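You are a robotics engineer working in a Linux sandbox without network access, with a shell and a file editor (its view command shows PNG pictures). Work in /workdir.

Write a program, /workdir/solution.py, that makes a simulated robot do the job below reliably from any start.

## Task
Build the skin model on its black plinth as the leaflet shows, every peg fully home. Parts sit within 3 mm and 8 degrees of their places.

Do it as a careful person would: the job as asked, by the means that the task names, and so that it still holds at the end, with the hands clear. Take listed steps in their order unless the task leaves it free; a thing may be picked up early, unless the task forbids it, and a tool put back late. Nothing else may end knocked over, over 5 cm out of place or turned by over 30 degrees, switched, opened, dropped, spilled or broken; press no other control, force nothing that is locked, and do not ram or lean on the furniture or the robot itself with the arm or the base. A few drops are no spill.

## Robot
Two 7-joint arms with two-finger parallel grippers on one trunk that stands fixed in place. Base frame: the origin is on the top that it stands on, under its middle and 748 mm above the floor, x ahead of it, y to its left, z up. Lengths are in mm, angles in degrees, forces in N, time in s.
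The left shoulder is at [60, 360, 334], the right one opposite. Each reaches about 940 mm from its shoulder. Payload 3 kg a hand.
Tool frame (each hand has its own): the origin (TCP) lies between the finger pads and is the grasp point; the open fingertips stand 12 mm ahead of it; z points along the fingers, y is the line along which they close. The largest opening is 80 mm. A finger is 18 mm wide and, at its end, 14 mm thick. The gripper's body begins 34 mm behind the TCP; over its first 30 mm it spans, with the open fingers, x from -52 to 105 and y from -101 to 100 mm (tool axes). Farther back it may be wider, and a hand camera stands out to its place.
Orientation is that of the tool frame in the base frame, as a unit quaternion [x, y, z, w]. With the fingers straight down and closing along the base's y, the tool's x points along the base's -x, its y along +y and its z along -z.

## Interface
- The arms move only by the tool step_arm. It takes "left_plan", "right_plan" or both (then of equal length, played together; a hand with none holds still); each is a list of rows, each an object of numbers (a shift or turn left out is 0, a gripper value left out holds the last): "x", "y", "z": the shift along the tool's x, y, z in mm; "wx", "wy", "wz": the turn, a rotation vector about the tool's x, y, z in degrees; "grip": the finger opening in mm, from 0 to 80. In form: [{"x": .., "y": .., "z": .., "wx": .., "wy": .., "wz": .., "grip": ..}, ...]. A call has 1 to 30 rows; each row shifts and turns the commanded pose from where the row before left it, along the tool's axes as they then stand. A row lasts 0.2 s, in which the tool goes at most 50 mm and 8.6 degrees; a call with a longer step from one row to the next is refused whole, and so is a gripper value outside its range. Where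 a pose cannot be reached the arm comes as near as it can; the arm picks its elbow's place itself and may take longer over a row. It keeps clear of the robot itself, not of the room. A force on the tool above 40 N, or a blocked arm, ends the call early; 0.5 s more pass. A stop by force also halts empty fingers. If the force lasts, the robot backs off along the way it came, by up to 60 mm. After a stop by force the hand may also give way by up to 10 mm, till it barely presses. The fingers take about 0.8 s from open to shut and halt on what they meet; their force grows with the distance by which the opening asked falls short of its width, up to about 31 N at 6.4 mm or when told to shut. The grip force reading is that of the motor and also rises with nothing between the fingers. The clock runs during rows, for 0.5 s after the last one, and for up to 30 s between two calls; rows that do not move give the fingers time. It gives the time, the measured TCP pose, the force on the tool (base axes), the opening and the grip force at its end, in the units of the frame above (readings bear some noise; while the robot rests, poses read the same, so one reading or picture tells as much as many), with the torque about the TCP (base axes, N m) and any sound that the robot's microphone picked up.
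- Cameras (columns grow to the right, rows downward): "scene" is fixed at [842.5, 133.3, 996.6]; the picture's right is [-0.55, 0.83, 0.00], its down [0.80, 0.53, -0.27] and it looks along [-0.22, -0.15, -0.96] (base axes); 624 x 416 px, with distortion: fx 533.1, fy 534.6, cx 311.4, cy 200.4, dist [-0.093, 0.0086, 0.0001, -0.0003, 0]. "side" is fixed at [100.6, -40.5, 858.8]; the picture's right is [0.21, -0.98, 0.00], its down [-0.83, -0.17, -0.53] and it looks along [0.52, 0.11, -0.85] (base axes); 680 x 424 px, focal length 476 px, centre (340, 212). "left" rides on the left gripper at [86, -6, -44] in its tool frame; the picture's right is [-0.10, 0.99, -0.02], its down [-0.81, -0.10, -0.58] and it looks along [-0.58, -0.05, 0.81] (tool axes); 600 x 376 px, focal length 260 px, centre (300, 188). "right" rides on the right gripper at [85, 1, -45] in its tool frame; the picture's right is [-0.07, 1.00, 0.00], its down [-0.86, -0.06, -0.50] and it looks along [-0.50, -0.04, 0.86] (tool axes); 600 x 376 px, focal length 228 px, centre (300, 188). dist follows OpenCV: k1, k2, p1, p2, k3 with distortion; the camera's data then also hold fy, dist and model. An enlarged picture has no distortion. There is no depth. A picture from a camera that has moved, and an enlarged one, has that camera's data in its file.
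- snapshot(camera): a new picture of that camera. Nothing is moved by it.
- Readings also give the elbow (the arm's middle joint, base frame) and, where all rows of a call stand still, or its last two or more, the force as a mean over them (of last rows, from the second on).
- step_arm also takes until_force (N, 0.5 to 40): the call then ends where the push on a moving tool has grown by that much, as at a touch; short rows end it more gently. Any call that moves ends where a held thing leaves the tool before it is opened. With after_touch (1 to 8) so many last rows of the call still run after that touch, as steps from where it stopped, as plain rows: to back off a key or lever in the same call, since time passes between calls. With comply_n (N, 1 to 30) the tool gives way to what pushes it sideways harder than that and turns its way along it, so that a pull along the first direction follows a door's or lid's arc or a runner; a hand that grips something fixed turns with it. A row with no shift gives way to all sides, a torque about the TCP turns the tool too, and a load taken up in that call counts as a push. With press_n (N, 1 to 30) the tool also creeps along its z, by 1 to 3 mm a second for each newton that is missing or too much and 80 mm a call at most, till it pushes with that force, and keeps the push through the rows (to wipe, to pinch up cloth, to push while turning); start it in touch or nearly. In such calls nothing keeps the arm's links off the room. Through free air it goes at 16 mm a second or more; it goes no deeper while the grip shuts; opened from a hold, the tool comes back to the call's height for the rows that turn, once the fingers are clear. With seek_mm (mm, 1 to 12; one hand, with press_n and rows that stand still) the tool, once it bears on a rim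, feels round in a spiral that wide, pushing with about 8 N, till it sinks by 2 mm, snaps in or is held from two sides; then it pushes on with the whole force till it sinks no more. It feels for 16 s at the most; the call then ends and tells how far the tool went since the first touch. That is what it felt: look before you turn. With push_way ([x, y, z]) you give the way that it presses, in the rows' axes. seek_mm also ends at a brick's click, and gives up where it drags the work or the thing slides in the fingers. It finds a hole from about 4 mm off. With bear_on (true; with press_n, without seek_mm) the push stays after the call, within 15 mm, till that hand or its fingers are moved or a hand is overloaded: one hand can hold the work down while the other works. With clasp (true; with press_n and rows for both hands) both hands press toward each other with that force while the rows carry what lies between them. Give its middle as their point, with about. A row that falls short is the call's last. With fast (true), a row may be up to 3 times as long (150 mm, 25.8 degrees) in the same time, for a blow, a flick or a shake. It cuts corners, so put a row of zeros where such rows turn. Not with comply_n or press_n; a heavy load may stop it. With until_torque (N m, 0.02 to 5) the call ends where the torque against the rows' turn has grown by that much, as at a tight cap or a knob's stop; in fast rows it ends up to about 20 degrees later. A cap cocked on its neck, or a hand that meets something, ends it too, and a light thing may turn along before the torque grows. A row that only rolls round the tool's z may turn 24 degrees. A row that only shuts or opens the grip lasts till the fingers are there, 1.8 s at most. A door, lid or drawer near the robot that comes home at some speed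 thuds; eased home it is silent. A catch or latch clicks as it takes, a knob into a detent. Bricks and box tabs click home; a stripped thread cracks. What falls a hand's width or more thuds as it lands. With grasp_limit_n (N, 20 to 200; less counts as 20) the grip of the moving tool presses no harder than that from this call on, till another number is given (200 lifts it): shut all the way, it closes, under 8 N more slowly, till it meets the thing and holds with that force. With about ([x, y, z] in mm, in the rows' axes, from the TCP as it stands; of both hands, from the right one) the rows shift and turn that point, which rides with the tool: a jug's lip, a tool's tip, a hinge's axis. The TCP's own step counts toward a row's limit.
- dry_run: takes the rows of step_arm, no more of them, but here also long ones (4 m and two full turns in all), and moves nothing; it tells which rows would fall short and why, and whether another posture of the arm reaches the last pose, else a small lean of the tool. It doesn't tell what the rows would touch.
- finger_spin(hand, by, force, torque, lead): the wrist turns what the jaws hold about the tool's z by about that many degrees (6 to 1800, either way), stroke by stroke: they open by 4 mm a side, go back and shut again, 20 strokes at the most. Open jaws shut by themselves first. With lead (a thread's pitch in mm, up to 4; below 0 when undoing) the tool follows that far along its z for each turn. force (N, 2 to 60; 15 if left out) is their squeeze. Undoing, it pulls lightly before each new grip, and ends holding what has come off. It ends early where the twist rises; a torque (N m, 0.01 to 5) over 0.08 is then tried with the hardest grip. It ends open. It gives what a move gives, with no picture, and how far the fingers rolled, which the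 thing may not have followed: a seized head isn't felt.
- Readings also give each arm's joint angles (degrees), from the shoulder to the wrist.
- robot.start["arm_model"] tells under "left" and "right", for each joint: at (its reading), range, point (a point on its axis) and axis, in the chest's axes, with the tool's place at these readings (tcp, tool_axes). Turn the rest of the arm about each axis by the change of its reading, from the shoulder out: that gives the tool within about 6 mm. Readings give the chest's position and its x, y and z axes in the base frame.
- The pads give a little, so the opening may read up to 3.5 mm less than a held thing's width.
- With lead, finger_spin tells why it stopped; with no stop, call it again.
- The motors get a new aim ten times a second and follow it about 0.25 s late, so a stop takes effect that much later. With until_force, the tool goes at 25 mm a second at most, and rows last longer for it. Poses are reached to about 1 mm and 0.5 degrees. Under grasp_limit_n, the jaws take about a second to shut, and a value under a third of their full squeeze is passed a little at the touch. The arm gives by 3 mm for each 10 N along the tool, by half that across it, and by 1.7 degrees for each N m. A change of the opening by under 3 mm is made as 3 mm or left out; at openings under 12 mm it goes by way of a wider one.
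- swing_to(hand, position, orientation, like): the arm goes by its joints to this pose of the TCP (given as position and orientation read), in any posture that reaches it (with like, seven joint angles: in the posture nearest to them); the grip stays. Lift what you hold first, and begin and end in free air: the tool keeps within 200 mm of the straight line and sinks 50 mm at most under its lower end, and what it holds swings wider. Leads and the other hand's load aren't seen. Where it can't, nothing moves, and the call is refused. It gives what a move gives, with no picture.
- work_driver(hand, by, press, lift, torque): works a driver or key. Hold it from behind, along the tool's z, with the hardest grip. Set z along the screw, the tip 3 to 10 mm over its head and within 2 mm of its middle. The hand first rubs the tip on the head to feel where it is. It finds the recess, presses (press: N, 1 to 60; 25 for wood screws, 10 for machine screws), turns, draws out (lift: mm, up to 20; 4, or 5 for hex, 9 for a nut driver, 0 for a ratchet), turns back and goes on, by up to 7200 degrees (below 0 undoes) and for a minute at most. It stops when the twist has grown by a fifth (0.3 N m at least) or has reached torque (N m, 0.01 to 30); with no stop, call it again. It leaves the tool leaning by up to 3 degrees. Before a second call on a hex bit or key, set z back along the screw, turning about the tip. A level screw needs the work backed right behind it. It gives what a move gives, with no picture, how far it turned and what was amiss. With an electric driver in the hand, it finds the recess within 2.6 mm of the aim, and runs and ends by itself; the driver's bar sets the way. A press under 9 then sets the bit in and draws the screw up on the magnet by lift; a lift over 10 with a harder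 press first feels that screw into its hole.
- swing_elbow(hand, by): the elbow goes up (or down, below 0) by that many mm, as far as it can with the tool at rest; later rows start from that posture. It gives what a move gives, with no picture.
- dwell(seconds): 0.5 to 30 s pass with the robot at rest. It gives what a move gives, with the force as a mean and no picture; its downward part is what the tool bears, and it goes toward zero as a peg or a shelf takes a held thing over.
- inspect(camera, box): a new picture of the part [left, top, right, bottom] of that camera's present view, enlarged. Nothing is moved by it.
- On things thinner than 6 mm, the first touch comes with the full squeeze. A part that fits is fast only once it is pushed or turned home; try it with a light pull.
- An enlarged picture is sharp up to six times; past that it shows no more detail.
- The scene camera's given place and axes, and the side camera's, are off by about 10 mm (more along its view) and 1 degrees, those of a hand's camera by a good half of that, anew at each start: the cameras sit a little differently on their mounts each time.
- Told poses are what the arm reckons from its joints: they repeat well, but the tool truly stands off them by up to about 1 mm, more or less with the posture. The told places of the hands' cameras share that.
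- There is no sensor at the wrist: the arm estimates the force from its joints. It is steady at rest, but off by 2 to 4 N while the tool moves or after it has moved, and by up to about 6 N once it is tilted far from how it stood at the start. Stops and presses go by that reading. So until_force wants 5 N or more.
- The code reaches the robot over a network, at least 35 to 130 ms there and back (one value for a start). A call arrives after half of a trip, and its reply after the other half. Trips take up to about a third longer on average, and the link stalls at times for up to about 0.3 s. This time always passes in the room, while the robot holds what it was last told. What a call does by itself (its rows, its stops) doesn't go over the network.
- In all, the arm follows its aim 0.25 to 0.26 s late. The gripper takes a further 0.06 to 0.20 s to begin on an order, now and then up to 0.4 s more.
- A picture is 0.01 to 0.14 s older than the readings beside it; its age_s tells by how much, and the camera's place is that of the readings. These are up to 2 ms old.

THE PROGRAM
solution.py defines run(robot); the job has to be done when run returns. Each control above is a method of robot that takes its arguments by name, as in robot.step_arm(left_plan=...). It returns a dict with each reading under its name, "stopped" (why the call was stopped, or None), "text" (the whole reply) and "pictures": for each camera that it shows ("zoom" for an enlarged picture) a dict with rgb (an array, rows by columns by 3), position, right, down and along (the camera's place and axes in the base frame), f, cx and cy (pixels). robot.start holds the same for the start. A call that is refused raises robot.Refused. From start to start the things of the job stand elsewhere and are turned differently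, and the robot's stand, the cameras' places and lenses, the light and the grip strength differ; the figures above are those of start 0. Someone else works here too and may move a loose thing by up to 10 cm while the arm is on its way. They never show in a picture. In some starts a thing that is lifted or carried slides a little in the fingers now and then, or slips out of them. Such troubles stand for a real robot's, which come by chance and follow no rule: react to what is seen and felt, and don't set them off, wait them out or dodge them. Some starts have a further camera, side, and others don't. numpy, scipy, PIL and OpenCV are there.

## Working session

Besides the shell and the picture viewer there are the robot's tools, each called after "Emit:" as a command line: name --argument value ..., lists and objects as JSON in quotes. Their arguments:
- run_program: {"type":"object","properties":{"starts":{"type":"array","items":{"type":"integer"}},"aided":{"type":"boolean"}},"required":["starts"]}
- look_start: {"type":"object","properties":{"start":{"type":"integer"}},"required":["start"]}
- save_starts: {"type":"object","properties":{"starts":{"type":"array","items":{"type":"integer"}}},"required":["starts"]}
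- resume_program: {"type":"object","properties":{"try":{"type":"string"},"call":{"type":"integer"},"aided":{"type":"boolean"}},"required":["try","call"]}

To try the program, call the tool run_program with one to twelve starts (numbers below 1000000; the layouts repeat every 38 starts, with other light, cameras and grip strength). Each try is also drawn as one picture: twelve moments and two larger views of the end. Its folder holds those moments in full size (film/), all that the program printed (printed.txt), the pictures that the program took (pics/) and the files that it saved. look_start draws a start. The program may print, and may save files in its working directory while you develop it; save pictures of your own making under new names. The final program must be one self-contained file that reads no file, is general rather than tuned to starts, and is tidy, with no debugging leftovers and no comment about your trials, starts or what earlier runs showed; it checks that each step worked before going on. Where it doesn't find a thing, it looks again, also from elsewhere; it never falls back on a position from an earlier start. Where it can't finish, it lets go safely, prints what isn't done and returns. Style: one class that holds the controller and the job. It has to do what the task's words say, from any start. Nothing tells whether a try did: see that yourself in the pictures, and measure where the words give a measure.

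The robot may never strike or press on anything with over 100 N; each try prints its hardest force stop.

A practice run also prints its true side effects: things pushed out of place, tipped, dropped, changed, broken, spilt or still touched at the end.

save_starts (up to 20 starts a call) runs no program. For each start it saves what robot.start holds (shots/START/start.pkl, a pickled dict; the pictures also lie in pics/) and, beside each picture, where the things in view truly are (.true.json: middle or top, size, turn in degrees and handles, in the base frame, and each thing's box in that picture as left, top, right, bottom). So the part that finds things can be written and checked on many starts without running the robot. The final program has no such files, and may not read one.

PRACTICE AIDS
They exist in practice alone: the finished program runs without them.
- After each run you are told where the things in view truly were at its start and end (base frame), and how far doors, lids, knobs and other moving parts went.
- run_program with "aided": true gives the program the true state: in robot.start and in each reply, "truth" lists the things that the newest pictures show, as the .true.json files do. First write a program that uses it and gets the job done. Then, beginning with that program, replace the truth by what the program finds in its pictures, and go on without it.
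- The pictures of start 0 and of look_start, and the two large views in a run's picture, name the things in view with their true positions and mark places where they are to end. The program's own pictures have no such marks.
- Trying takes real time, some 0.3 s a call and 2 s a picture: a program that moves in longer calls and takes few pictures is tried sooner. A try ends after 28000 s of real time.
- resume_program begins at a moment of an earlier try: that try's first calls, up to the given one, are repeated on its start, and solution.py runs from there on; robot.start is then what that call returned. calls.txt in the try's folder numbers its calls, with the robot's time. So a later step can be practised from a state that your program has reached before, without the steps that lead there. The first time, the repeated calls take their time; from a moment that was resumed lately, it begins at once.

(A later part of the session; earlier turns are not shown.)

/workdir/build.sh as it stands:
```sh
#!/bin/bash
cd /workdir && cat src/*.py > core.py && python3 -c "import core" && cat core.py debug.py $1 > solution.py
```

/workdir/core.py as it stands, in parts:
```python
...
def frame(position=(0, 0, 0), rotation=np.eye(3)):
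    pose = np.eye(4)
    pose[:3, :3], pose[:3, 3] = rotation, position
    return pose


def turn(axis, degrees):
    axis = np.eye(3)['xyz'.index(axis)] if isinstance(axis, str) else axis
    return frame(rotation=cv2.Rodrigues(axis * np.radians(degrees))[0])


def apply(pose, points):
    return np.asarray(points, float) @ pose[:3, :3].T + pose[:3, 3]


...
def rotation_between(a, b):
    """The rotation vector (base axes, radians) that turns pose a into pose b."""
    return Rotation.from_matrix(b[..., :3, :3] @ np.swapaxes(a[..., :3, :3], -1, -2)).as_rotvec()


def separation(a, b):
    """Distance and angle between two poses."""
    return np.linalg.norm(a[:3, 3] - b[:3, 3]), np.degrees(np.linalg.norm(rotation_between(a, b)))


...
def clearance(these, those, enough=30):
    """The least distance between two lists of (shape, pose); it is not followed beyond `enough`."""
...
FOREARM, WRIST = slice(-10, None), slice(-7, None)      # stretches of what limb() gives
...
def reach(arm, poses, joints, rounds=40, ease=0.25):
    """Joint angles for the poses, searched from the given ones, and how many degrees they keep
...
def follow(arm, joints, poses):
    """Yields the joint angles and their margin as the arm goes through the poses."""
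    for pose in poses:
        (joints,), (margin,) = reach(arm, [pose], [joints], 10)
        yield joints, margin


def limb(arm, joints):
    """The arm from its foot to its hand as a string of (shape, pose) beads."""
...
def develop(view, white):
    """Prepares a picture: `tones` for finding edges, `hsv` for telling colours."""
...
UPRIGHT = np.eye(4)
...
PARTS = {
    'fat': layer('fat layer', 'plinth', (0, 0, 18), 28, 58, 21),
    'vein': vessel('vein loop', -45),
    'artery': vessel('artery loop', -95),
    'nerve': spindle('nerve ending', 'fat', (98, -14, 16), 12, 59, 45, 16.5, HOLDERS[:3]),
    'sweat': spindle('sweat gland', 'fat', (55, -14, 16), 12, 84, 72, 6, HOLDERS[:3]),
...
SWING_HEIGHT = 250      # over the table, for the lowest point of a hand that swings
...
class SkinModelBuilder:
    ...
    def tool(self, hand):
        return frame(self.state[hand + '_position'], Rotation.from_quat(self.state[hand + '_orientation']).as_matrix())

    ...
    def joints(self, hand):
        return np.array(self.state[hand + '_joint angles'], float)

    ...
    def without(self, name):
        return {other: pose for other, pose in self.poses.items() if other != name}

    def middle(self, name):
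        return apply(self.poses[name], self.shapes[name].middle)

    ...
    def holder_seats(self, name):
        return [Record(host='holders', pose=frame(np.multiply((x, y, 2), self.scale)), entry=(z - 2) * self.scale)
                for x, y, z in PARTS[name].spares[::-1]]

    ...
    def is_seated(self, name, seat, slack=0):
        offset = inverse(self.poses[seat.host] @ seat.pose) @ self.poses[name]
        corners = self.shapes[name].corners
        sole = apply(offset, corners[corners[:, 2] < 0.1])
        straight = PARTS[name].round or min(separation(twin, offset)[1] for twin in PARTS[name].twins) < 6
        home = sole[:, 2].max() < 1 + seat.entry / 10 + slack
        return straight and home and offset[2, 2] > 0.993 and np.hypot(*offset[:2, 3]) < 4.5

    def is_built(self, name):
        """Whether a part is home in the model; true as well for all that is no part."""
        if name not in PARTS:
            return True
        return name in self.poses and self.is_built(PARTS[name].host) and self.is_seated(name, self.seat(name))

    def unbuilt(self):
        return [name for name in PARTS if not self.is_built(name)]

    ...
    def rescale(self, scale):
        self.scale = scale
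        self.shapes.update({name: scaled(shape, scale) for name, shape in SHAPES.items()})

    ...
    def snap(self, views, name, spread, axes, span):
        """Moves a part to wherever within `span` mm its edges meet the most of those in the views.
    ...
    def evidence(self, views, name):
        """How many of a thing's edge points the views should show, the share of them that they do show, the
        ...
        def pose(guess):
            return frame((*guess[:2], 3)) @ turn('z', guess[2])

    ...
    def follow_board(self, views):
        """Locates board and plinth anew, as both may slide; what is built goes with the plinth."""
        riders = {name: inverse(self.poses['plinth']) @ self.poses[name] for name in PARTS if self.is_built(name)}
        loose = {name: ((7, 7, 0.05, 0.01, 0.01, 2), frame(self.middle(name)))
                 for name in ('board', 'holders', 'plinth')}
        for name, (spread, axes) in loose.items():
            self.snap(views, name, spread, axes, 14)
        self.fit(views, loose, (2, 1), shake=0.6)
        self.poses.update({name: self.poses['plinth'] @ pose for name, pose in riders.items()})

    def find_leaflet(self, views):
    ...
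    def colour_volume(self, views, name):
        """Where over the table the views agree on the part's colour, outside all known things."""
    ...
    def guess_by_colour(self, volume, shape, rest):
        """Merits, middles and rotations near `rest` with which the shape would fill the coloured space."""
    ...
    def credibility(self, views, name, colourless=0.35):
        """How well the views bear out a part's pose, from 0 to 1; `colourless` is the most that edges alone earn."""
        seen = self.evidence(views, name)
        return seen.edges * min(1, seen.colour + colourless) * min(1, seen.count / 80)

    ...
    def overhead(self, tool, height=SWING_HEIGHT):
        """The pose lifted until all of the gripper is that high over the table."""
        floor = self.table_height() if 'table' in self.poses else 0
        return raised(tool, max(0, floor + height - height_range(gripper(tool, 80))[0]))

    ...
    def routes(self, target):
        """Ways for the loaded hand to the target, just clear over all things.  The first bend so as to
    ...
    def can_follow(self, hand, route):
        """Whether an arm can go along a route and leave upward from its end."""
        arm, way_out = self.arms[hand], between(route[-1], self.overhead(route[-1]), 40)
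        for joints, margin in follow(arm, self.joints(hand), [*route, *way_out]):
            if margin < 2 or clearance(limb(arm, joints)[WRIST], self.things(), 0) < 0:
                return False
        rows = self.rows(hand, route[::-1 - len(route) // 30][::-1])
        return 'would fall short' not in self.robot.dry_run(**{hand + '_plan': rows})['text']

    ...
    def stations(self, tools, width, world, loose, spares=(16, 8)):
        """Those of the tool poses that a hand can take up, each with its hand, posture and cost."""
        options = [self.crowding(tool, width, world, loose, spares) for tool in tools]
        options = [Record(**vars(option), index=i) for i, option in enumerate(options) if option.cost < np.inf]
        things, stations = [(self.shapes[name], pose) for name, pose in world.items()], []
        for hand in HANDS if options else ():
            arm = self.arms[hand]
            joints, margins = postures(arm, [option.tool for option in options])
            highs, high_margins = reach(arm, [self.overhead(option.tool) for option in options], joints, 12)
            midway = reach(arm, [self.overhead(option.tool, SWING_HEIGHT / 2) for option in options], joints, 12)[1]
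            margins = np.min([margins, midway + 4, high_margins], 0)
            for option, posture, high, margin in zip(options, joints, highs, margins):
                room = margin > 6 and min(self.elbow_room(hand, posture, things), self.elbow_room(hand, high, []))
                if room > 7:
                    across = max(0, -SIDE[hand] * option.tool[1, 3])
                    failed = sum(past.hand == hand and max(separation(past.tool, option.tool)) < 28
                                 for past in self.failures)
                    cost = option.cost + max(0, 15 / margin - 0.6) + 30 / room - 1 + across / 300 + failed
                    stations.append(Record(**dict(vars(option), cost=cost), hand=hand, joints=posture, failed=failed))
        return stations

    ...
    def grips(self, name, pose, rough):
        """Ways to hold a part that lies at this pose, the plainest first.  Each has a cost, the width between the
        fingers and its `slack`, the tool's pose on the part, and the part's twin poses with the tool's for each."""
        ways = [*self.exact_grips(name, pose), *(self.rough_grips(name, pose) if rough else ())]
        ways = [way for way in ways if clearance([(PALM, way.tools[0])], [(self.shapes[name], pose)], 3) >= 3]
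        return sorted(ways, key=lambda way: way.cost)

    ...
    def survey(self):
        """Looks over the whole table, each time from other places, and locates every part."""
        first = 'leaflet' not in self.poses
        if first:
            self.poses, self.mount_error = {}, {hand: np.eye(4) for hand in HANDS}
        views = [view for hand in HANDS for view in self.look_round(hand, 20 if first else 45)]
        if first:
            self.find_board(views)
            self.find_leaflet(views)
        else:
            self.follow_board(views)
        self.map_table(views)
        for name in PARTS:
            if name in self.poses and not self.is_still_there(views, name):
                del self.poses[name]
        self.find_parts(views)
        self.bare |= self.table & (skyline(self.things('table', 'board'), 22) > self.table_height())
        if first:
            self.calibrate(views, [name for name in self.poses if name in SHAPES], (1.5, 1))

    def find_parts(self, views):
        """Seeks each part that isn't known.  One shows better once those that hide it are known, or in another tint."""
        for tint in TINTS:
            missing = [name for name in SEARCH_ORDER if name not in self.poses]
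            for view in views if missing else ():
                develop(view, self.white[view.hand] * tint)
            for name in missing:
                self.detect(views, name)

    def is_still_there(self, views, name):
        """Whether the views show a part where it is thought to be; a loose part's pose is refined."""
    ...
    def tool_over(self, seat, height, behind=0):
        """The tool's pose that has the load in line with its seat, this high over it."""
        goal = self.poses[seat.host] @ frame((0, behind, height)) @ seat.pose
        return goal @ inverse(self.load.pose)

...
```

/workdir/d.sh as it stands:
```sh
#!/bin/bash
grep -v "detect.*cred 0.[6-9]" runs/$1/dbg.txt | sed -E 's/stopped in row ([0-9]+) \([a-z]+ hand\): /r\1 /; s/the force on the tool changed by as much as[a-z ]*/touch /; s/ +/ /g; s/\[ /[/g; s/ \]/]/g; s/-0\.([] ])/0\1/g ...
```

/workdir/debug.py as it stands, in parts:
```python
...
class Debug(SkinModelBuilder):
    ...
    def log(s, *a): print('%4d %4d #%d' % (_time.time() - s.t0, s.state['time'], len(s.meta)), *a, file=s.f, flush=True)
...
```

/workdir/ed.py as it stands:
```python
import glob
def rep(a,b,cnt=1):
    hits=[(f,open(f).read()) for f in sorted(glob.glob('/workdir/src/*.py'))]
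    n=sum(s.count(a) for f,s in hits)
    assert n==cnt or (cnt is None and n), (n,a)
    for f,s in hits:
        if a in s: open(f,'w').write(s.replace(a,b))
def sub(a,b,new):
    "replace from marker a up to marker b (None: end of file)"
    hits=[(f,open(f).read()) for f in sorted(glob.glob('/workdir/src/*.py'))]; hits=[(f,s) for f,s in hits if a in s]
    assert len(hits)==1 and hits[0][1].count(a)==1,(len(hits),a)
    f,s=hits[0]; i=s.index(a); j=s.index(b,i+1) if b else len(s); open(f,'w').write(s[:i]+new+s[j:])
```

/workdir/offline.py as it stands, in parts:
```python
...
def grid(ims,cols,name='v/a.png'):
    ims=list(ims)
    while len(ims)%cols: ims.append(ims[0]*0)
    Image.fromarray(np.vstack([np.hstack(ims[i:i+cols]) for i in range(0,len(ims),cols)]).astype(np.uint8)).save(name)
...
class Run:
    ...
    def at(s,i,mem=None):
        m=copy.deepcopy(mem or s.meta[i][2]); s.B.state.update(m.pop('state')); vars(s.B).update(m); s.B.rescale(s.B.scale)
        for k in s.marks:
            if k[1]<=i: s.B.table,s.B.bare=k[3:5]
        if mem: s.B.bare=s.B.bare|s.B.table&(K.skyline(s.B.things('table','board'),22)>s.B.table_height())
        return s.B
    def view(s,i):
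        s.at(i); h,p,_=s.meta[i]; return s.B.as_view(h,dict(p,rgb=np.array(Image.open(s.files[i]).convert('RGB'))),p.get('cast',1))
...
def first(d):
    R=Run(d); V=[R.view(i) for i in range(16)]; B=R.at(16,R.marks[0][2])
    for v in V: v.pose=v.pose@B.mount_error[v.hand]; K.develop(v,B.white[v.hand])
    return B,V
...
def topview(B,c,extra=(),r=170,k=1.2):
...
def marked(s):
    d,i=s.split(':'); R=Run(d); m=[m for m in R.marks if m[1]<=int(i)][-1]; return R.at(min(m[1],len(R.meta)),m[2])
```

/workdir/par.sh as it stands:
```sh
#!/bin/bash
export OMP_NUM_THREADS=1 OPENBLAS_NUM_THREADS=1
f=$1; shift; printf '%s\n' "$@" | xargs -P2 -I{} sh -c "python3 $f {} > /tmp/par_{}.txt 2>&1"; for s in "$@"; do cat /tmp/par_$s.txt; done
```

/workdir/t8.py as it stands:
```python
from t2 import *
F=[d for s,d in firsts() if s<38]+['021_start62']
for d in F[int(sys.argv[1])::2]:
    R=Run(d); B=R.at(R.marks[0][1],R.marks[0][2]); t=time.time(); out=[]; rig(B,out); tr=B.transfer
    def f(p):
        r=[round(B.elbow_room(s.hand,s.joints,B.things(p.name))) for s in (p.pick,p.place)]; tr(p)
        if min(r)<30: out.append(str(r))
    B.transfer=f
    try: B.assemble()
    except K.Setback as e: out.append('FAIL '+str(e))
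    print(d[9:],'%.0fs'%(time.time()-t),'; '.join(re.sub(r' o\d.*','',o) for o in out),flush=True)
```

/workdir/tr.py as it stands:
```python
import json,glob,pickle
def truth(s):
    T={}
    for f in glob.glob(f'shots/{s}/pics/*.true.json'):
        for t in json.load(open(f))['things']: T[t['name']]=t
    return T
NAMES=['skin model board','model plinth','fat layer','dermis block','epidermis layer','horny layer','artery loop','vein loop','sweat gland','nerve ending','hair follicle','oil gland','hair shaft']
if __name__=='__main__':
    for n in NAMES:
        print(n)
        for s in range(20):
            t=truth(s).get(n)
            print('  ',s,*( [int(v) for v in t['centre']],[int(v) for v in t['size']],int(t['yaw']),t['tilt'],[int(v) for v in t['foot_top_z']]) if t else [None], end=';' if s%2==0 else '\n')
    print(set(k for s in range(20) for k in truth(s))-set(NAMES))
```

```bash
cd /workdir; ./d.sh 019_start22 | grep -E "PUSH|SETBACK|horny|epiderm"; ./d.sh 021_start60 | grep -E "PUSH|SETBACK|horny|epiderm"; cat t2.py why.py; cat > a.py <<'E'
from offline import *
ims=[]
for s in ('022_start98:16','022_start98:34','022_start98:219'):
    B=marked(s); ims.append(topview(B,(380,200),r=300,k=.85))
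grid(ims,3)
E
python3 a.py
```

```text
#16 PUSH horny left [358.3 40.3 22.2] [-.4 -.1 -.9] [-32.3 123.9 0]
#33 still horny False .63
#33 PUSH horny right [355 53.1 16.8] [-.4 -.1 -.9] [-32 123.9 0]
#50 still horny False .03
#50 PLAN horny->table r c3.6 x-0 z17 p0 o43/43 [289.5 262.3 3.9]
#170 PLAN epidermis->dermis l c5.4 x-35 z18 p0 o43/43 [404.7 44.9 15.3]
#189 PLAN horny->epidermis r c2.3 x-0 z17 p0 o43/43 [527 -377.1 3.4]
#16 PUSH horny left [358.1 40.4 23] [-.4 -.1 -.9] [-41 157.8 0]
#33 PUSH horny right [356.9 38.7 23.2] [-.4 -.1 -.9] [-40.8 157.8 0]
#50 PUSH horny left [347.4 24.1 17.7] [-.4 0 -.9] [-18.8 161.9 0]
#67 still horny False .05
#182 PLAN epidermis->dermis l c5.4 x-35 z15 p0 o43/43 [404.3 44.9 15.8]
#201 PLAN horny->epidermis l c9.9 x-17 z17 p25 o35/43 [311.1 275.9 5]
#229 still horny True .45
from offline import *
import sys
def rig(B,out):
    def tr(p):
        B.poses[p.name]=B.poses[p.seat.host]@p.seat.pose
        aside=p.seat.host in('table','holders')
        if aside or getattr(p,"cost",9)>5.9: out.append(pdesc(p)+('->%s'%B.middle(p.name)[:2].round() if aside else ''))
    def dr(p):
        sh=(p.end-p.start.tool)[:3,3]; L=round(np.linalg.norm(sh)-3)
        line,m=min(((l,m) for l,m in B.shoves(p.name) if l[:3,0]@K.unit(sh)>.9999 and L in m),key=lambda o:abs((p.start.tool-o[0])[:3,3]@o[0][:3,1]))
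        out.append('PUSH %s %s %s off%.0f z%.0f'%(p.name,p.start.hand[0],sh[:2].round(),np.linalg.norm(line[:3,3]-B.middle(p.name)),K.height_range(K.gripper(p.start.tool,0))[0]-K.height_range(B.thing(p.name))[0]))
        B.poses[p.name]=m[L]@B.poses[p.name]
    B.transfer=tr; B.push=dr; B.survey=lambda:0
def sim(B,tag=''):
    t=time.time(); out=[]; rig(B,out)
    try: B.assemble()
    except K.Setback as e: out.append('FAIL '+str(e))
    print(tag,'%.0fs'%(time.time()-t),'; '.join(out),flush=True)
if __name__=='__main__':
    for s in sys.argv[1:]:
        if ':' in s:
            d,i=s.split(':'); R=Run(d); m=[m for m in R.marks if m[1]<=int(i)][-1]; sim(R.at(m[1],m[2]),s)
        else: sim(world(int(s)),s)
from t2 import *
from collections import Counter
def why(B,n):
    others=B.without(n); C=Counter(); near=[]
    print(n,'tilt',np.degrees(np.arcsin(B.poses[n][2,:2])),'to leaflet',K.apply(K.inverse(B.poses['leaflet']),B.middle(n)))
    for w in B.grips(n,B.poses[n],True):
        for t in w.tools:
            pr={m:K.clearance([(K.PALM,t)],B.thing(m),25)-4 for m in others}
            fr={m:K.clearance(K.gripper(t,w.width+8)[1:]+K.gripper(t,w.width)[1:],B.thing(m),8)-1.2 for m in others}
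            bad={'P'+m:round(v) for m,v in pr.items() if v<0}|{'F'+m:round(v,1) for m,v in fr.items() if v<0}
            if not bad or min(bad.values())>-25:
                info=[]
                for h in K.HANDS:
                    (j,),(m,)=K.postures(B.arms[h],[t]); info.append((round(m),round(B.elbow_room(h,j,B.things(n)))))
                near.append((min(bad.values(),default=0),'c%.1f w%.0f x%.0f'%(w.cost,w.width,w.grip[0,3]),t[:2,0].round(1),t[:2,2].round(1),{k:float(v) for k,v in bad.items()},info))
    for x in sorted(near,key=lambda o:-o[0])[:14]: print(*x[1:])
if __name__=='__main__':
    why(marked(sys.argv[1]),sys.argv[2])
```

View /workdir/v/a.png

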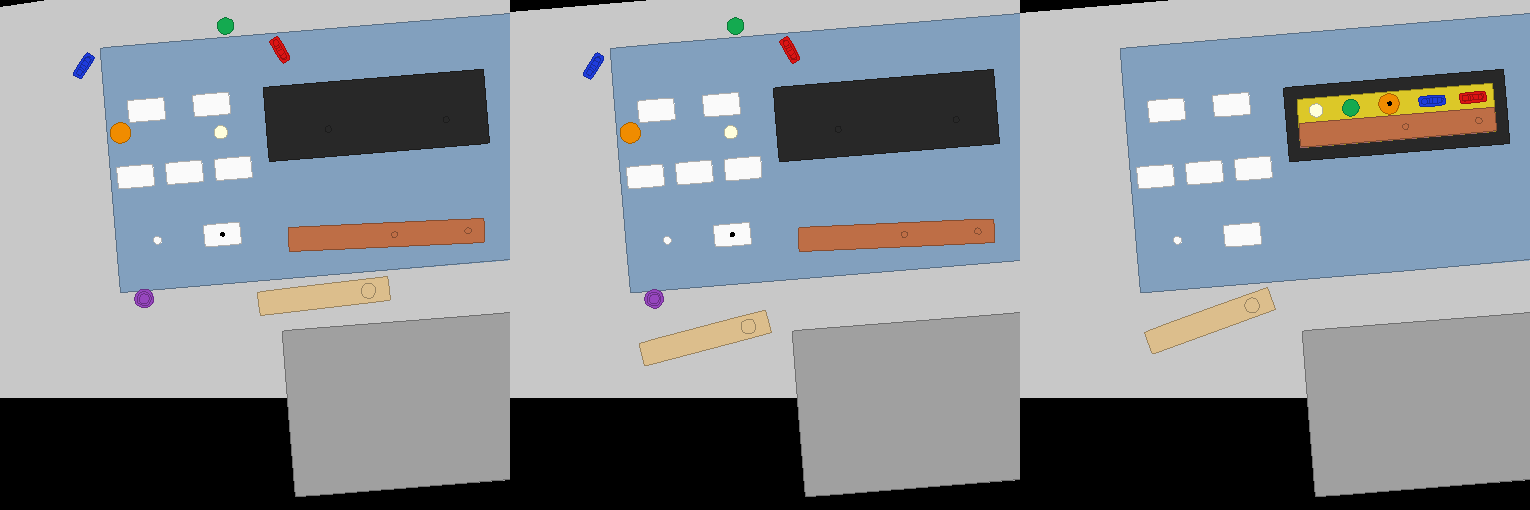

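```bash
cd /workdir; cat /tmp/bash_jobs.1000/c204bbb17dde/stdout | tail -8; python3 why.py 022_start98:34 horny; timeout 500 ./par.sh t2.py 022_start98:34 021_start60:67
```

```text
21 56s horny r c1.3 x0 z14 p0
22 356s PUSH horny l [-41. 158.] off0 z8; follicle l c2.1 x0 z65 p25; PUSH horny l [-13.  51.] off0 z8; FAIL there is no room to take hold of the horny layer
23 36s horny r c2.8 x-0 z17 p12
25 84s vein lR c3.6 x0 z35 p90; PUSH horny l [ -7. 203.] off0 z10; vein l c7.6 x0 z53 p45; [30, 24]
26 95s dermis r c0.7 x0 z57 p0; epidermis l c6.2 x-10 z29 p0; [14, 30]; horny r c5.6 x-50 z17 p12
27 57s horny l c4.5 x0 z17 p12; [25, 30]; follicle l c6.2 x-9 z65 p60; epidermis r c7.2 x35 z19 p25
62 47s horny l c2.6 x-0 z14 p0; epidermis l c6.9 x-34 z21 p0
1
horny tilt [-0.22  0.11] to leaflet [  0.11 323.18   9.41]
c0.0 w27 x0 [-0.3  1. ] [0. 0.] {} [(-1, 17), (9, -4)]
c0.0 w27 x0 [ 0.3 -1. ] [0. 0.] {} [(-1, 30), (51, 2)]
c0.6 w27 x-0 [-0.3  1. ] [0. 0.] {} [(-1, 17), (9, -3)]
c0.6 w27 x-0 [ 0.3 -1. ] [0. 0.] {} [(-1, 30), (51, 5)]
c0.7 w27 x0 [-0.2  0.9] [-0.1  0.2] {} [(6, 30), (10, -18)]
c0.7 w27 x0 [ 0.2 -0.9] [-0.1  0.2] {} [(6, 30), (53, -9)]
c1.2 w27 x17 [-0.3  1. ] [0. 0.] {} [(-1, 10), (9, -10)]
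c1.2 w27 x17 [ 0.3 -1. ] [0. 0.] {} [(0, 30), (53, -2)]
c1.3 w27 x-0 [-0.2  0.9] [-0.1  0.2] {} [(6, 30), (9, -16)]
c1.3 w27 x-0 [ 0.2 -0.9] [-0.1  0.2] {} [(6, 30), (53, -8)]
c1.8 w27 x17 [-0.3  1. ] [0. 0.] {} [(-1, 10), (9, -8)]
c1.8 w27 x17 [ 0.3 -1. ] [0. 0.] {} [(0, 30), (53, -1)]
c1.9 w27 x-17 [-0.2  0.9] [-0.1  0.2] {} [(6, 30), (9, -18)]
c1.9 w27 x-17 [ 0.2 -0.9] [-0.1  0.2] {} [(6, 30), (51, -9)]
```

```bash
cd /workdir; pkill -f t2.py; sleep 60; cat /tmp/bash_jobs.1000/c204bbb17dde/stdout | tail -8; pgrep -af "mc.py|t2.py" | head; cat > a.py <<'E'
from why import *
B=marked('022_start98:34'); st=B.holder_seats('follicle')[0]; B.poses['follicle']=B.poses[st.host]@st.pose
P=B.poses['horny']
for L in (0,12,24,36,50,70,95,125):
    B.poses['horny']=K.frame(-L*P[:3,0])@P; n='horny'
    S=[(round(w.cost+s.cost,1),s.hand[0]) for w in B.grips(n,B.poses[n],False) if w.cost<4.6 for s in B.stations(w.tools,w.width,B.without(n),[])]
    print(L,B.middle(n),len(S),[(float(a),b) for a,b in sorted(S)[:4]])
E
python3 a.py
```

```text
109 horny up0 25s horny l>R; OK c3
112 artery up-0 17s PUSH artery r [128.   9.] off0 z2; OK c11
119 epidermis up-1 716s OK c4
125 sweat up-0 19s PUSH sweat r [ 37. -13.] off27 z2; OK c8
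128 hair up0 21s PUSH hair l [34. 92.] off0 z2; hair lR; OK c7
135 nerve up0 9s follicle l; OK c7
122 vein up-0 1s OK c10
141 epidermis up0 69s epidermis r>R; OK c4
0 [282.37 270.49   4.68] 0 []
12 [279.33 282.1    4.73] 0 []
24 [276.3  293.71   4.78] 0 []
36 [273.27 305.32   4.82] 0 []
50 [269.73 318.87   4.87] 0 []
70 [264.67 338.22   4.95] 1 [(10.2, 'l')]
95 [258.35 362.4    5.04] 0 []
125 [250.76 391.43   5.16] 0 []
```

```bash
cd /workdir; cat > a.py <<'E'
from why import *
R=Run('022_start98'); B=R.at(164); n='horny'; arm=B.arms['left']
B.load=K.Record(name=n,hand='left',pose=K.inverse(B.tool('left'))@B.poses[n],origin=B.poses[n])
seat=B.seat(n); T=B.tool_over(seat,seat.entry+24,36)
print(B.tool('left').round(2),T.round(2))
for r in B.routes(T):
    M=[(m,j) for j,m in K.follow(arm,B.joints('left'),r)]
    i=int(np.argmin([m for m,j in M])); first=next((k for k,(m,j) in enumerate(M) if m<2),None)
    print(len(r),first,r[first][:3,3] if first is not None else '',M[first or 0][1].round(),np.array([m for m,j in M])[:14].round())
E
python3 a.py
```

```text
[[ -0.23   0.97  -0.1  277.9 ]
 [  0.88   0.25   0.41 287.5 ]
 [  0.42   0.01  -0.91  12.4 ]
 [  0.     0.     0.     1.  ]] [[  0.08  -1.     0.03 499.42]
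 [ -0.9   -0.08  -0.42  -2.61]
 [  0.42   0.01  -0.91 168.71]
 [  0.     0.     0.     1.  ]]
26 0 [277.9 287.5  70.1] [ 45.  -4. -21. 173. -41.  34. -13.] [ 1.  4.  6.  9. 12. 16. 19. 22. 26. 29. 32. 35. 37. 38.]
26 0 [277.9  287.5   90.33] [ 45. -10. -21. 174. -39.  39. -16.] [ 0.  3.  6.  9. 12. 15. 18. 20. 23. 25. 27. 29. 30. 32.]
26 0 [277.9  287.5   77.07] [ 45.  -6. -21. 173. -40.  35. -14.] [ 1.  5.  9. 13. 17. 21. 25. 28. 32. 35. 37. 39. 41. 43.]
26 0 [277.9  287.5  103.59] [ 45. -14. -21. 174. -38.  43. -17.] [ 0.  2.  4.  6.  8. 10. 12. 14. 15. 17. 18. 19. 21. 22.]
26 0 [277.9 287.5  70.1] [ 45.  -4. -21. 173. -41.  34. -13.] [ 1.  6. 11. 16. 22. 27. 32. 36. 41. 45. 48. 51. 53. 55.]
29 0 [277.9 287.5  70.1] [ 45.  -4. -21. 173. -41.  34. -13.] [ 1.  4.  7.  9. 11. 13. 15. 16. 17. 18. 19. 19. 20. 21.]
29 0 [277.9  287.5   74.52] [ 45.  -5. -21. 173. -40.  35. -14.] [ 1.  2.  3.  4.  5.  6.  7.  8.  9. 10. 12. 14. 15. 17.]
29 0 [277.9 287.5  70.1] [ 45.  -4. -21. 173. -41.  34. -13.] [ 1.  3.  5.  7.  9. 11. 13. 15. 17. 19. 21. 16. 18. 19.]
29 0 [277.9  287.5   74.52] [ 45.  -5. -21. 173. -40.  35. -14.] [ 1.  0.  0. -1. -1. -1. -1. -1. -1.  0.  0.  1.  1.  2.]
29 0 [277.9 287.5  70.1] [ 45.  -4. -21. 173. -41.  34. -13.] [ 1.  4.  7. 10. 13. 14. 16. 18. 20. 21. 23. 24. 26. 28.]
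```

```bash
cd /workdir; cat > a.py <<'E'
from ed import *
rep("""            midway = reach(arm, [self.overhead(option.tool, SWING_HEIGHT / 2) for option in options], joints, 12)[1]
            margins = np.min([margins, midway + 4, high_margins], 0)
            for option, posture, high, margin in zip(options, joints, highs, margins):
""","""            for option, posture, high, margin in zip(options, joints, highs, np.minimum(margins, high_margins)):
""")
rep("            if margin < 2 or clearance(limb(arm, joints)[WRIST]","            if margin < 0.3 or clearance(limb(arm, joints)[WRIST]")
E
python3 a.py && ./build.sh && awk 'length>120' core.py; pgrep -af "mc.py|t2.py|t8.py"; grep -E "PLAN (horny|epidermis)" runs/022_start98/dbg.txt; sed -n 484,500p runs/022_start98/calls.txt | cut -c1-100
```

```text
1202  610 #142 PLAN epidermis->dermis l c5.5 x-35 z18 p0 o43/43 [403.5  45.3  15.3]
1277  670 #161 PLAN horny->epidermis l c9.0 x-17 z17 p25 o43/43 [282.4 270.5   4.7]
1355  744 #181 PLAN horny->epidermis l c11.1 x-17 z17 p25 o43/43 [282.  270.2   4.8]
1659  931 #219 PLAN horny->table r c5.8 x-0 z17 p12 o43/43 [302.7 276.6   4.6]
1707  997 #224 PLAN horny->epidermis r c2.4 x-0 z17 p0 o43/43 [ 566.8 -350.4    4.1]
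484 647.3 s inspect
485 647.4 s inspect
486 648.8 s step_arm
487 648.8 s inspect
488 648.9 s inspect
489 650.2 s step_arm
490 650.2 s inspect
491 652.2 s step_arm
492 655.8 s swing_to
493 657.6 s step_arm
494 657.7 s inspect
495 657.7 s inspect
496 658.9 s step_arm
497 659.6 s step_arm
498 660.9 s step_arm
499 662.8 s step_arm
500 662.9 s inspect
```

```bash
cd /workdir; sed -n 500,512p runs/022_start98/calls.txt | cut -c1-100
```

```text
500 662.9 s inspect
501 662.9 s inspect
502 664.1 s step_arm
503 665.4 s step_arm
504 665.6 s inspect
505 665.7 s inspect
506 667.1 s step_arm
507 670.9 s swing_to
508 674.2 s step_arm
509 676.5 s swing_to
510 676.5 s inspect
511 676.6 s snapshot
512 678.0 s step_arm
```

Emit:
resume_program --try "022_start98" --call 508

```text
start 98: the program ran to its end; ended at 4637 s after 1829 calls; force stops 0; side effects: none; picture: runs/023_start98/film.png
truly, at the start (base frame, mm): fat layer middle [601.0, -267.0, 20.0], turned 142.0 degrees; dermis block middle [527.0, -152.0, 37.0], turned -19.0 degrees; epidermis layer middle [404.0, 45.0, 15.0], turned 93.0 degrees; horny layer middle [332.0, 119.0, 4.0], turned -83.0 degrees; artery loop middle [622.0, 171.0, 38.0], turned 30.0 degrees; vein loop middle [603.0, 401.0, 30.0], turned 147.0 degrees; sweat gland middle [650.0, 234.0, 37.0], turned 166.0 degrees; nerve ending middle [525.0, 240.0, 32.0], turned -72.0 degrees; hair follicle middle [329.0, 330.0, 34.0], turned 108.0 degrees; oil gland middle [524.0, 359.0, 11.0], turned -63.0 degrees; hair shaft middle [405.0, 238.0, 51.0], turned 95.0 degrees; model plinth middle [545.0, 57.0, 16.0], turned 95.0 degrees; red lead middle [360.0, 561.0, -1.0]; skin model board middle [506.0, 54.0, 17.0], turned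 95.0 degrees; red plug middle [373.0, 668.0, 3.0], turned -45.0 degrees; blue lead middle [276.0, 577.0, -1.0]
truly, at the end (base frame, mm): fat layer middle [545.0, 57.0, 38.0], turned 95.0 degrees; dermis block middle [531.0, 55.0, 81.0], turned 95.0 degrees; epidermis layer middle [531.0, 55.0, 117.0], turned 95.0 degrees; horny layer middle [262.0, 316.0, 4.0], turned -74.0 degrees; artery loop middle [566.0, -33.0, 71.0], turned 95.0 degrees; vein loop middle [562.0, 15.0, 71.0], turned 95.0 degrees; sweat gland middle [555.0, 110.0, 77.0], turned 159.0 degrees; nerve ending middle [550.0, 152.0, 65.0], turned -89.0 degrees; hair follicle middle [558.0, 65.0, 74.0], turned 1.0 degrees; oil gland middle [559.0, 65.0, 89.0], turned -121.0 degrees; hair shaft middle [557.0, 65.0, 128.0], turned 102.0 degrees; black plug middle [363.0, -560.0, 3.0], turned -55.0 degrees; red lead middle [360.0, 561.0, -1.0]; yellow lead middle [421.0, -497.0, -1.0]; black plug middle [328.0, -566.0, 3.0], turned -15.0 degrees; yellow plug middle [444.0, -619.0, 3.0], turned -144.0 degrees
Looking again, as the artery loop is no longer where it was.
Looking again, as the left hand met something on its way.
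Looking again, as the artery loop is no longer where it was.
Looking again, as there is no room to take hold of the horny layer.
Looking again, as there is no room to take hold of the horny layer.
Looking again, as there is no room to take hold of the horny layer.
Looking again, as there is no room to take hold of the horny layer.
Looking again, as the vein loop is no longer where it was.
Looking again, as there is no room to take hold of the horny layer.
Looking again, as the left hand met something on its way.
Looking again, as the vein loop is no longer where it was.
Looking again, as there is no room to take hold of the horny layer.
Looking again, as there is no room to take hold of the horny layer.
Looking again, as the vein loop is no longer where it was.
Looking again, as the vein loop is no longer where it was.
Looking again, as the vein loop is no longer where it was.
Looking again, as there is no room to take hold of the horny layer.
Looking again, as there is no room to take hold of the horny layer.
Looking again, as the vein loop is no longer where it was.
Looking again, as the vein loop is no longer where it was.
Looking again, as there is no room to take hold of the horny layer.
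Looking again, as the artery loop is no longer where it was.
Looking again, as there is no room to take hold of the horny layer.
Looking again, as the vein loop does not lie at the fingers.
Looking again, as there is no room to take hold of the horny layer.
Not fitted: fat layer, vein loop, artery loop, nerve ending, sweat gland, hair follicle, oil gland, hair shaft, dermis block, epidermis layer, horny layer
```

```bash
cd /workdir; head -32 runs/023_start98/dbg.txt | cut -c1-170; ./d.sh 023_start98 | grep -E "PUSH|PLAN" | head -20; cat > a.py <<'E'
from offline import *
R=Run('023_start98'); B=R.at(R.marks[0][1],R.marks[0][2])
d=lambda a,b:np.r_[(K.inverse(a)@b)[:3,3],np.degrees(K.rotation_between(K.UPRIGHT,K.inverse(a)@b))].round(1)
print(B.scale,B.middle('plinth'))
for n in K.PARTS:
    s=B.seat(n)
    if n in B.poses and s.host in B.poses: print(n,d(B.poses[s.host]@s.pose,B.poses[n]),B.is_seated(n,s))
B=marked('022_start98:16'); print(B.scale,B.middle('plinth'))
E
python3 a.py
```

```text
   4  678 #0 survey
  53  721 #16    detect dermis NONE
  68  721 #16    detect fat NONE
  75  721 #16    detect epidermis NONE
  80  721 #16    detect horny [282.7 270.6   5. ] up 1.00 cred 0.93
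  86  721 #16    detect vein NONE
  97  721 #16    detect artery NONE
 101  721 #16    detect sweat NONE
 105  721 #16    detect follicle NONE
 110  721 #16    detect oil NONE
 132  721 #16    detect hair NONE
 162  721 #16    detect nerve NONE
 174  721 #16    detect dermis NONE
 185  721 #16    detect fat NONE
 191  721 #16    detect epidermis NONE
 196  721 #16    detect vein NONE
 207  721 #16    detect artery NONE
 211  721 #16    detect sweat NONE
 215  721 #16    detect follicle NONE
 220  721 #16    detect oil NONE
 240  721 #16    detect hair NONE
 267  721 #16    detect nerve NONE
 281  721 #16    detect dermis NONE
 291  721 #16    detect fat NONE
 298  721 #16    detect epidermis NONE
 303  721 #16    detect vein [215.9 600.2  12. ] up 0.02 cred 0.42
 315  721 #16    detect artery NONE
 319  721 #16    detect sweat NONE
 323  721 #16    detect follicle NONE
 328  721 #16    detect oil NONE
 349  721 #16    detect hair [ 364.3 -500.4    2.2] up -0.07 cred 0.70
 377  721 #16    detect nerve NONE
#32 PLAN artery->table lR c3.6 x-3 z34 p90 o32/32 [373.2 678.4 8.8]
#65 PUSH fat left [594.7 61 38.1] [0 0 -1] [-97.7 -8.1 0]
#98 PUSH horny left [323.4 185.3 11.6] [-.4 -.2 -.9] [-20.4 48.9 0]
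#116 PLAN artery->table lR c3.7 x-3 z34 p90 o32/32 [333.6 642.4 9.1]
#277 PLAN vein->table lR c8.1 x-3 z47 p90 o32/32 [206.3 611.4 10.4]
#342 PUSH fat left [589.4 60.7 49.2] [0 0 -1] [-127.6 -10.5 0]
#375 PLAN vein->holders l c11.7 x12 z60 p78 o15/23 [257.8 674.3 10.4]
#474 PLAN vein->table lR c9.7 x-7 z41 p90 o35/35 [230.9 598.8 22.6]
#507 PUSH vein left [204.1 581.3 20.7] [.2 -.4 -.9] [67.4 28.1 0]
#540 PLAN vein->table lR c7.5 x-3 z58 p90 o32/32 [193.8 632.5 9.5]
#637 PLAN vein->table lR c7.8 x-6 z10 p90 o40/40 [259.2 674 9.3]
#670 PLAN vein->holders l c6.2 x6 z61 p70 o23/23 [188.4 629.1 11.6]
#735 PLAN artery->table lR c6.6 x-3 z34 p90 o32/32 [333.4 637.9 9.5]
#800 PUSH vein left [200.9 585.9 11.7] [-.3 -.2 -.9] [31.5 23 0]
0.9597735116040048 [544.29  57.3   16.39]
0.9600265892883324 [544.32  57.2   15.51]
```

```bash
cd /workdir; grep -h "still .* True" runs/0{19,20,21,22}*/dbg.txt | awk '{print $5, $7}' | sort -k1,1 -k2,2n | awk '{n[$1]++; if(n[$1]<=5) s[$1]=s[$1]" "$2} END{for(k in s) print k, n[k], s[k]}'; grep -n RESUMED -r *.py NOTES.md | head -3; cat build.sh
```

```text
vein 7  0.35 0.44 0.45 0.48 0.48
hair 10  0.33 0.33 0.33 0.34 0.34
oil 33  0.35 0.35 0.39 0.39 0.40
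horny 2  0.42 0.45
follicle 27  0.27 0.40 0.40 0.43 0.43
nerve 12  0.44 0.45 0.45 0.45 0.46
sweat 7  0.39 0.45 0.47 0.48 0.48
fat 1  0.45
artery 9  0.36 0.42 0.43 0.43 0.45
epidermis 2  0.45 0.49
dermis 1  0.44
offline.py:98:    return sorted({int(d.split('start')[1]):d[5:] for d in sorted(glob.glob('runs/0[1-9]*')) if d>'runs/013' and os.path.exists(d+'/meta.pkl') and open(d+'/dbg.txt').read().count('#16 surveyed') and 'RESUMED' not in open(d+'/dbg.txt').read()}.items())
#!/bin/bash
cd /workdir && cat src/*.py > core.py && python3 -c "import core" && cat core.py debug.py $1 > solution.py
```

```bash
cd /workdir; grep -l "still follicle True 0.27" runs/*/dbg.txt; grep -il resume *.py *.md /tmp/*.py; echo RESUMED >> runs/023_start98/dbg.txt; cat > a.py <<'E'
from ed import *
rep("""        for name in PARTS:
            if name in self.poses and not self.is_still_there(views, name):
                del self.poses[name]
        self.find_parts(views)
""","""        self.forget_moved_parts(views)
        self.find_parts(views)
""")
rep("""    def find_parts(self, views):
""",'''    def forget_moved_parts(self, views):
        """Forgets the parts that don't show where they were, unless a part that is built on them does."""
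        gone = {name for name in PARTS if name in self.poses and not self.is_still_there(views, name)}
        for name in reversed(PARTS):
            if name not in gone and self.is_built(name):
                gone.discard(PARTS[name].host)
        for name in gone:
            del self.poses[name]

    def find_parts(self, views):
''')
from offline import *
import base64,zlib
R=Run('022_start98'); B=R.at(161); m={k:v for k,v in vars(B).items() if k in('poses','mount_error','white','table','bare','scale')}
open('/tmp/res.py','w').write('''
import base64,zlib
_i=Debug.__init__
def _init(s,r):
    _i(s,r); vars(s).update(_pickle.loads(zlib.decompress(base64.b64decode(%r)))); s.rescale(s.scale); s.log('RESUMED')
Debug.__init__=_init
ROUNDS=5
'''%base64.b64encode(zlib.compress(pickle.dumps(m))))
print(B.unbuilt())
E
python3 a.py && ./build.sh /tmp/res.py
```

```text
runs/019_start14/dbg.txt
offline.py
/tmp/r.py
['horny']
```

Emit:
resume_program --try "022_start98" --call 508

```text
start 98: the program ran to its end; ended at 836 s after 111 calls; force stops 0; side effects: none; picture: runs/024_start98/film.png
truly, at the start (base frame, mm): fat layer middle [601.0, -267.0, 20.0], turned 142.0 degrees; dermis block middle [527.0, -152.0, 37.0], turned -19.0 degrees; epidermis layer middle [404.0, 45.0, 15.0], turned 93.0 degrees; horny layer middle [332.0, 119.0, 4.0], turned -83.0 degrees; artery loop middle [622.0, 171.0, 38.0], turned 30.0 degrees; vein loop middle [603.0, 401.0, 30.0], turned 147.0 degrees; sweat gland middle [650.0, 234.0, 37.0], turned 166.0 degrees; nerve ending middle [525.0, 240.0, 32.0], turned -72.0 degrees; hair follicle middle [329.0, 330.0, 34.0], turned 108.0 degrees; oil gland middle [524.0, 359.0, 11.0], turned -63.0 degrees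; hair shaft middle [405.0, 238.0, 51.0], turned 95.0 degrees; model plinth middle [545.0, 57.0, 16.0], turned 95.0 degrees; red lead middle [360.0, 561.0, -1.0]; skin model board middle [506.0, 54.0, 17.0], turned 95.0 degrees; red plug middle [373.0, 668.0, 3.0], turned -45.0 degrees; blue lead middle [276.0, 577.0, -1.0]
truly, at the end (base frame, mm): fat layer middle [545.0, 57.0, 38.0], turned 95.0 degrees; dermis block middle [531.0, 55.0, 81.0], turned 95.0 degrees; epidermis layer middle [531.0, 55.0, 117.0], turned 95.0 degrees; horny layer middle [534.0, 17.0, 129.0], turned 95.0 degrees; artery loop middle [566.0, -33.0, 71.0], turned 95.0 degrees; vein loop middle [562.0, 15.0, 71.0], turned 95.0 degrees; sweat gland middle [555.0, 110.0, 77.0], turned 159.0 degrees; nerve ending middle [550.0, 152.0, 65.0], turned -89.0 degrees; hair follicle middle [558.0, 65.0, 74.0], turned 1.0 degrees; oil gland middle [559.0, 65.0, 89.0], turned -121.0 degrees; hair shaft middle [558.0, 65.0, 128.0], turned 102.0 degrees; black plug middle [363.0, -560.0, 3.0], turned -55.0 degrees; red lead middle [360.0, 561.0, -1.0]; yellow lead middle [421.0, -497.0, -1.0]; black plug middle [328.0, -566.0, 3.0], turned -15.0 degrees; yellow plug middle [444.0, -619.0, 3.0], turned -144.0 degrees
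The skin model is built.
```

```bash
cd /workdir; grep -h SHIFT runs/0{1[6-9],2[0-2]}*/dbg.txt | awk '{$1=$2=$3="";print}' | tr '\n' ';'; cat > a.py <<'E'
from ed import *
rep("""        loose = {name: ((7, 7, 0.05, 0.01, 0.01, 2), frame(self.middle(name)))
""","""        seen = self.evidence(views, 'plinth')
        if min(seen.edges, seen.ends) < 0.4:
            self.seek_plinth(views, riders)
        loose = {name: ((7, 7, 0.05, 0.01, 0.01, 2), frame(self.middle(name)))
""")
rep("""        self.poses.update({name: self.poses['plinth'] @ pose for name, pose in riders.items()})
""",'''        self.place_plinth(self.poses['plinth'], riders)

    def place_plinth(self, plinth, riders):
        self.poses.update({name: plinth @ pose for name, pose in riders.items()}, plinth=plinth)

    def seek_plinth(self, views, riders):
        """Seeks the plinth all over the table, taking it to face roughly as it did."""
        shape, former = self.shapes['plinth'], self.poses['plinth']
        options = [(self.credibility(views, 'plinth'), former)]
        for _, place, rotation in self.guess_by_colour(self.colour_volume(views, 'plinth'), shape, UPRIGHT):
            (x, y, _), (along, across, _) = apply(inverse(former), place), rotation[:, 0] @ former[:3, :3]
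            self.place_plinth(former @ frame((x, y, 0)) @ turn('z', np.degrees(np.arctan(across / along))), riders)
            for span in (25, 8):
                self.snap(views, 'plinth', (span / 2, span / 2, 0.05, 0.01, 0.01, 4), self.poses['plinth'], span)
            options.append((self.credibility(views, 'plinth'), self.poses['plinth']))
        self.place_plinth(max(options, key=lambda option: option[0])[1], riders)
''')
E
python3 a.py && ./build.sh; cat > t9.py <<'E'
from offline import *
d=sys.argv[1]; R=Run(d); g=np.random.default_rng(len(d)+int(d[-1]))
for mk in [R.marks[0],R.marks[len(R.marks)//2],R.marks[-1]][:3 if len(R.marks)>2 else 2]:
    V=[R.view(i) for i in range(mk[1]-15,mk[1])]; B=R.at(mk[1]-1,mk[2])
    if mk is R.marks[0]:
        for v in V: v.pose=v.pose@B.mount_error[v.hand]; K.develop(v,B.white[v.hand])
    P=B.poses['plinth']; e=B.evidence(V,'plinth'); riders={n:K.inverse(P)@B.poses[n] for n in K.PARTS if B.is_built(n)}
    a=g.uniform(0,6.28); B.place_plinth(P@K.frame(g.uniform(20,100)*np.array([np.cos(a),np.sin(a),0]))@K.turn('z',g.normal()*8),riders); e2=B.evidence(V,'plinth')
    t=time.time(); B.follow_board(V); print(d,len(riders),'%.2f %.2f | %.2f %.2f'%(e.edges,e.ends,e2.edges,e2.ends),np.round(K.separation(P,B.poses['plinth']),1),'%.0fs'%(time.time()-t),flush=True)
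E
timeout 560 ./par.sh t9.py 022_start{98,92,114,88,56,101}
```

```text
   SHIFT [1.1 1.1];   SHIFT [0. 1.3];   SHIFT [0.2 8.5];Traceback (most recent call last):
  File "/workdir/t9.py", line 4, in <module>
    V=[R.view(i) for i in range(mk[1]-15,mk[1])]; B=R.at(mk[1]-1,mk[2])
                                                    ~~~~^^^^^^^^^^^^^^^
  File "/workdir/offline.py", line 70, in at
    if mem: s.B.bare=s.B.bare|s.B.table&(K.skyline(s.B.things('table','board'),22)>s.B.table_height())
                              ~~~~~~~~~^^~~~~~~~~~~~~~~~~~~~~~~~~~~~~~~~~~~~~~~~~~~~~~~~~~~~~~~~~~~~~~
TypeError: unsupported operand type(s) for &: 'NoneType' and 'bool'
Traceback (most recent call last):
  File "/workdir/t9.py", line 4, in <module>
    V=[R.view(i) for i in range(mk[1]-15,mk[1])]; B=R.at(mk[1]-1,mk[2])
                                                    ~~~~^^^^^^^^^^^^^^^
  File "/workdir/offline.py", line 70, in at
    if mem: s.B.bare=s.B.bare|s.B.table&(K.skyline(s.B.things('table','board'),22)>s.B.table_height())
                              ~~~~~~~~~^^~~~~~~~~~~~~~~~~~~~~~~~~~~~~~~~~~~~~~~~~~~~~~~~~~~~~~~~~~~~~~
TypeError: unsupported operand type(s) for &: 'NoneType' and 'bool'
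Traceback (most recent call last):
  File "/workdir/t9.py", line 4, in <module>
    V=[R.view(i) for i in range(mk[1]-15,mk[1])]; B=R.at(mk[1]-1,mk[2])
                                                    ~~~~^^^^^^^^^^^^^^^
  File "/workdir/offline.py", line 70, in at
    if mem: s.B.bare=s.B.bare|s.B.table&(K.skyline(s.B.things('table','board'),22)>s.B.table_height())
                              ~~~~~~~~~^^~~~~~~~~~~~~~~~~~~~~~~~~~~~~~~~~~~~~~~~~~~~~~~~~~~~~~~~~~~~~~
TypeError: unsupported operand type(s) for &: 'NoneType' and 'bool'
Traceback (most recent call last):
  File "/workdir/t9.py", line 4, in <module>
    V=[R.view(i) for i in range(mk[1]-15,mk[1])]; B=R.at(mk[1]-1,mk[2])
                                                    ~~~~^^^^^^^^^^^^^^^
  File "/workdir/offline.py", line 70, in at
    if mem: s.B.bare=s.B.bare|s.B.table&(K.skyline(s.B.things('table','board'),22)>s.B.table_height())
                              ~~~~~~~~~^^~~~~~~~~~~~~~~~~~~~~~~~~~~~~~~~~~~~~~~~~~~~~~~~~~~~~~~~~~~~~~
TypeError: unsupported operand type(s) for &: 'NoneType' and 'bool'
Traceback (most recent call last):
  File "/workdir/t9.py", line 4, in <module>
    V=[R.view(i) for i in range(mk[1]-15,mk[1])]; B=R.at(mk[1]-1,mk[2])
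                                                    ~~~~^^^^^^^^^^^^^^^
  File "/workdir/offline.py", line 70, in at
    if mem: s.B.bare=s.B.bare|s.B.table&(K.skyline(s.B.things('table','board'),22)>s.B.table_height())
                              ~~~~~~~~~^^~~~~~~~~~~~~~~~~~~~~~~~~~~~~~~~~~~~~~~~~~~~~~~~~~~~~~~~~~~~~~
TypeError: unsupported operand type(s) for &: 'NoneType' and 'bool'
Traceback (most recent call last):
  File "/workdir/t9.py", line 4, in <module>
    V=[R.view(i) for i in range(mk[1]-15,mk[1])]; B=R.at(mk[1]-1,mk[2])
                                                    ~~~~^^^^^^^^^^^^^^^
  File "/workdir/offline.py", line 70, in at
    if mem: s.B.bare=s.B.bare|s.B.table&(K.skyline(s.B.things('table','board'),22)>s.B.table_height())
                              ~~~~~~~~~^^~~~~~~~~~~~~~~~~~~~~~~~~~~~~~~~~~~~~~~~~~~~~~~~~~~~~~~~~~~~~~
TypeError: unsupported operand type(s) for &: 'NoneType' and 'bool'
```

```bash
cd /workdir; sed -i 's/B=R.at(mk\[1\]-1,mk\[2\])/B=R.at(mk[1],mk[2])/' t9.py; timeout 560 ./par.sh t9.py 022_start{98,92,114,88,56,101} | cut -c1-150 | head -30
```

```text
022_start98 0 0.68 0.69 | 0.08 0.12 [0.2 0. ] 5s
022_start98 10 0.54 0.59 | 0.17 0.14 [84.6  0.4] 7s
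022_start98 11 0.56 0.55 | 0.15 0.09 [83.1  0. ] 7s
022_start92 0 0.73 0.72 | 0.13 0.13 [0.1 0. ] 6s
022_start92 4 0.64 0.63 | 0.25 0.36 [42.4 19.5] 7s
022_start92 11 0.66 0.64 | 0.19 0.21 [81.8  4.3] 8s
022_start114 0 0.75 0.76 | 0.12 0.17 [0.1 0. ] 5s
022_start114 10 0.74 0.71 | 0.18 0.09 [53.5 51.3] 5s
022_start114 11 0.70 0.74 | 0.19 0.08 [64.2  0. ] 5s
022_start88 0 0.66 0.61 | 0.09 0.11 [0.2 0.1] 7s
022_start88 0 0.68 0.63 | 0.09 0.09 [0.1 0. ] 7s
022_start88 11 0.54 0.39 | 0.13 0.09 [817.6  86.8] 6s
022_start56 0 0.75 0.80 | 0.04 0.04 [0.2 0.1] 6s
022_start56 0 0.68 0.72 | 0.09 0.09 [0.1 0. ] 5s
022_start56 11 0.63 0.64 | 0.08 0.04 [0. 0.] 7s
022_start101 0 0.70 0.72 | 0.08 0.06 [0.1 0. ] 5s
022_start101 0 0.68 0.72 | 0.12 0.22 [0. 0.] 5s
022_start101 11 0.55 0.62 | 0.18 0.19 [7.1 3.8] 7s
```

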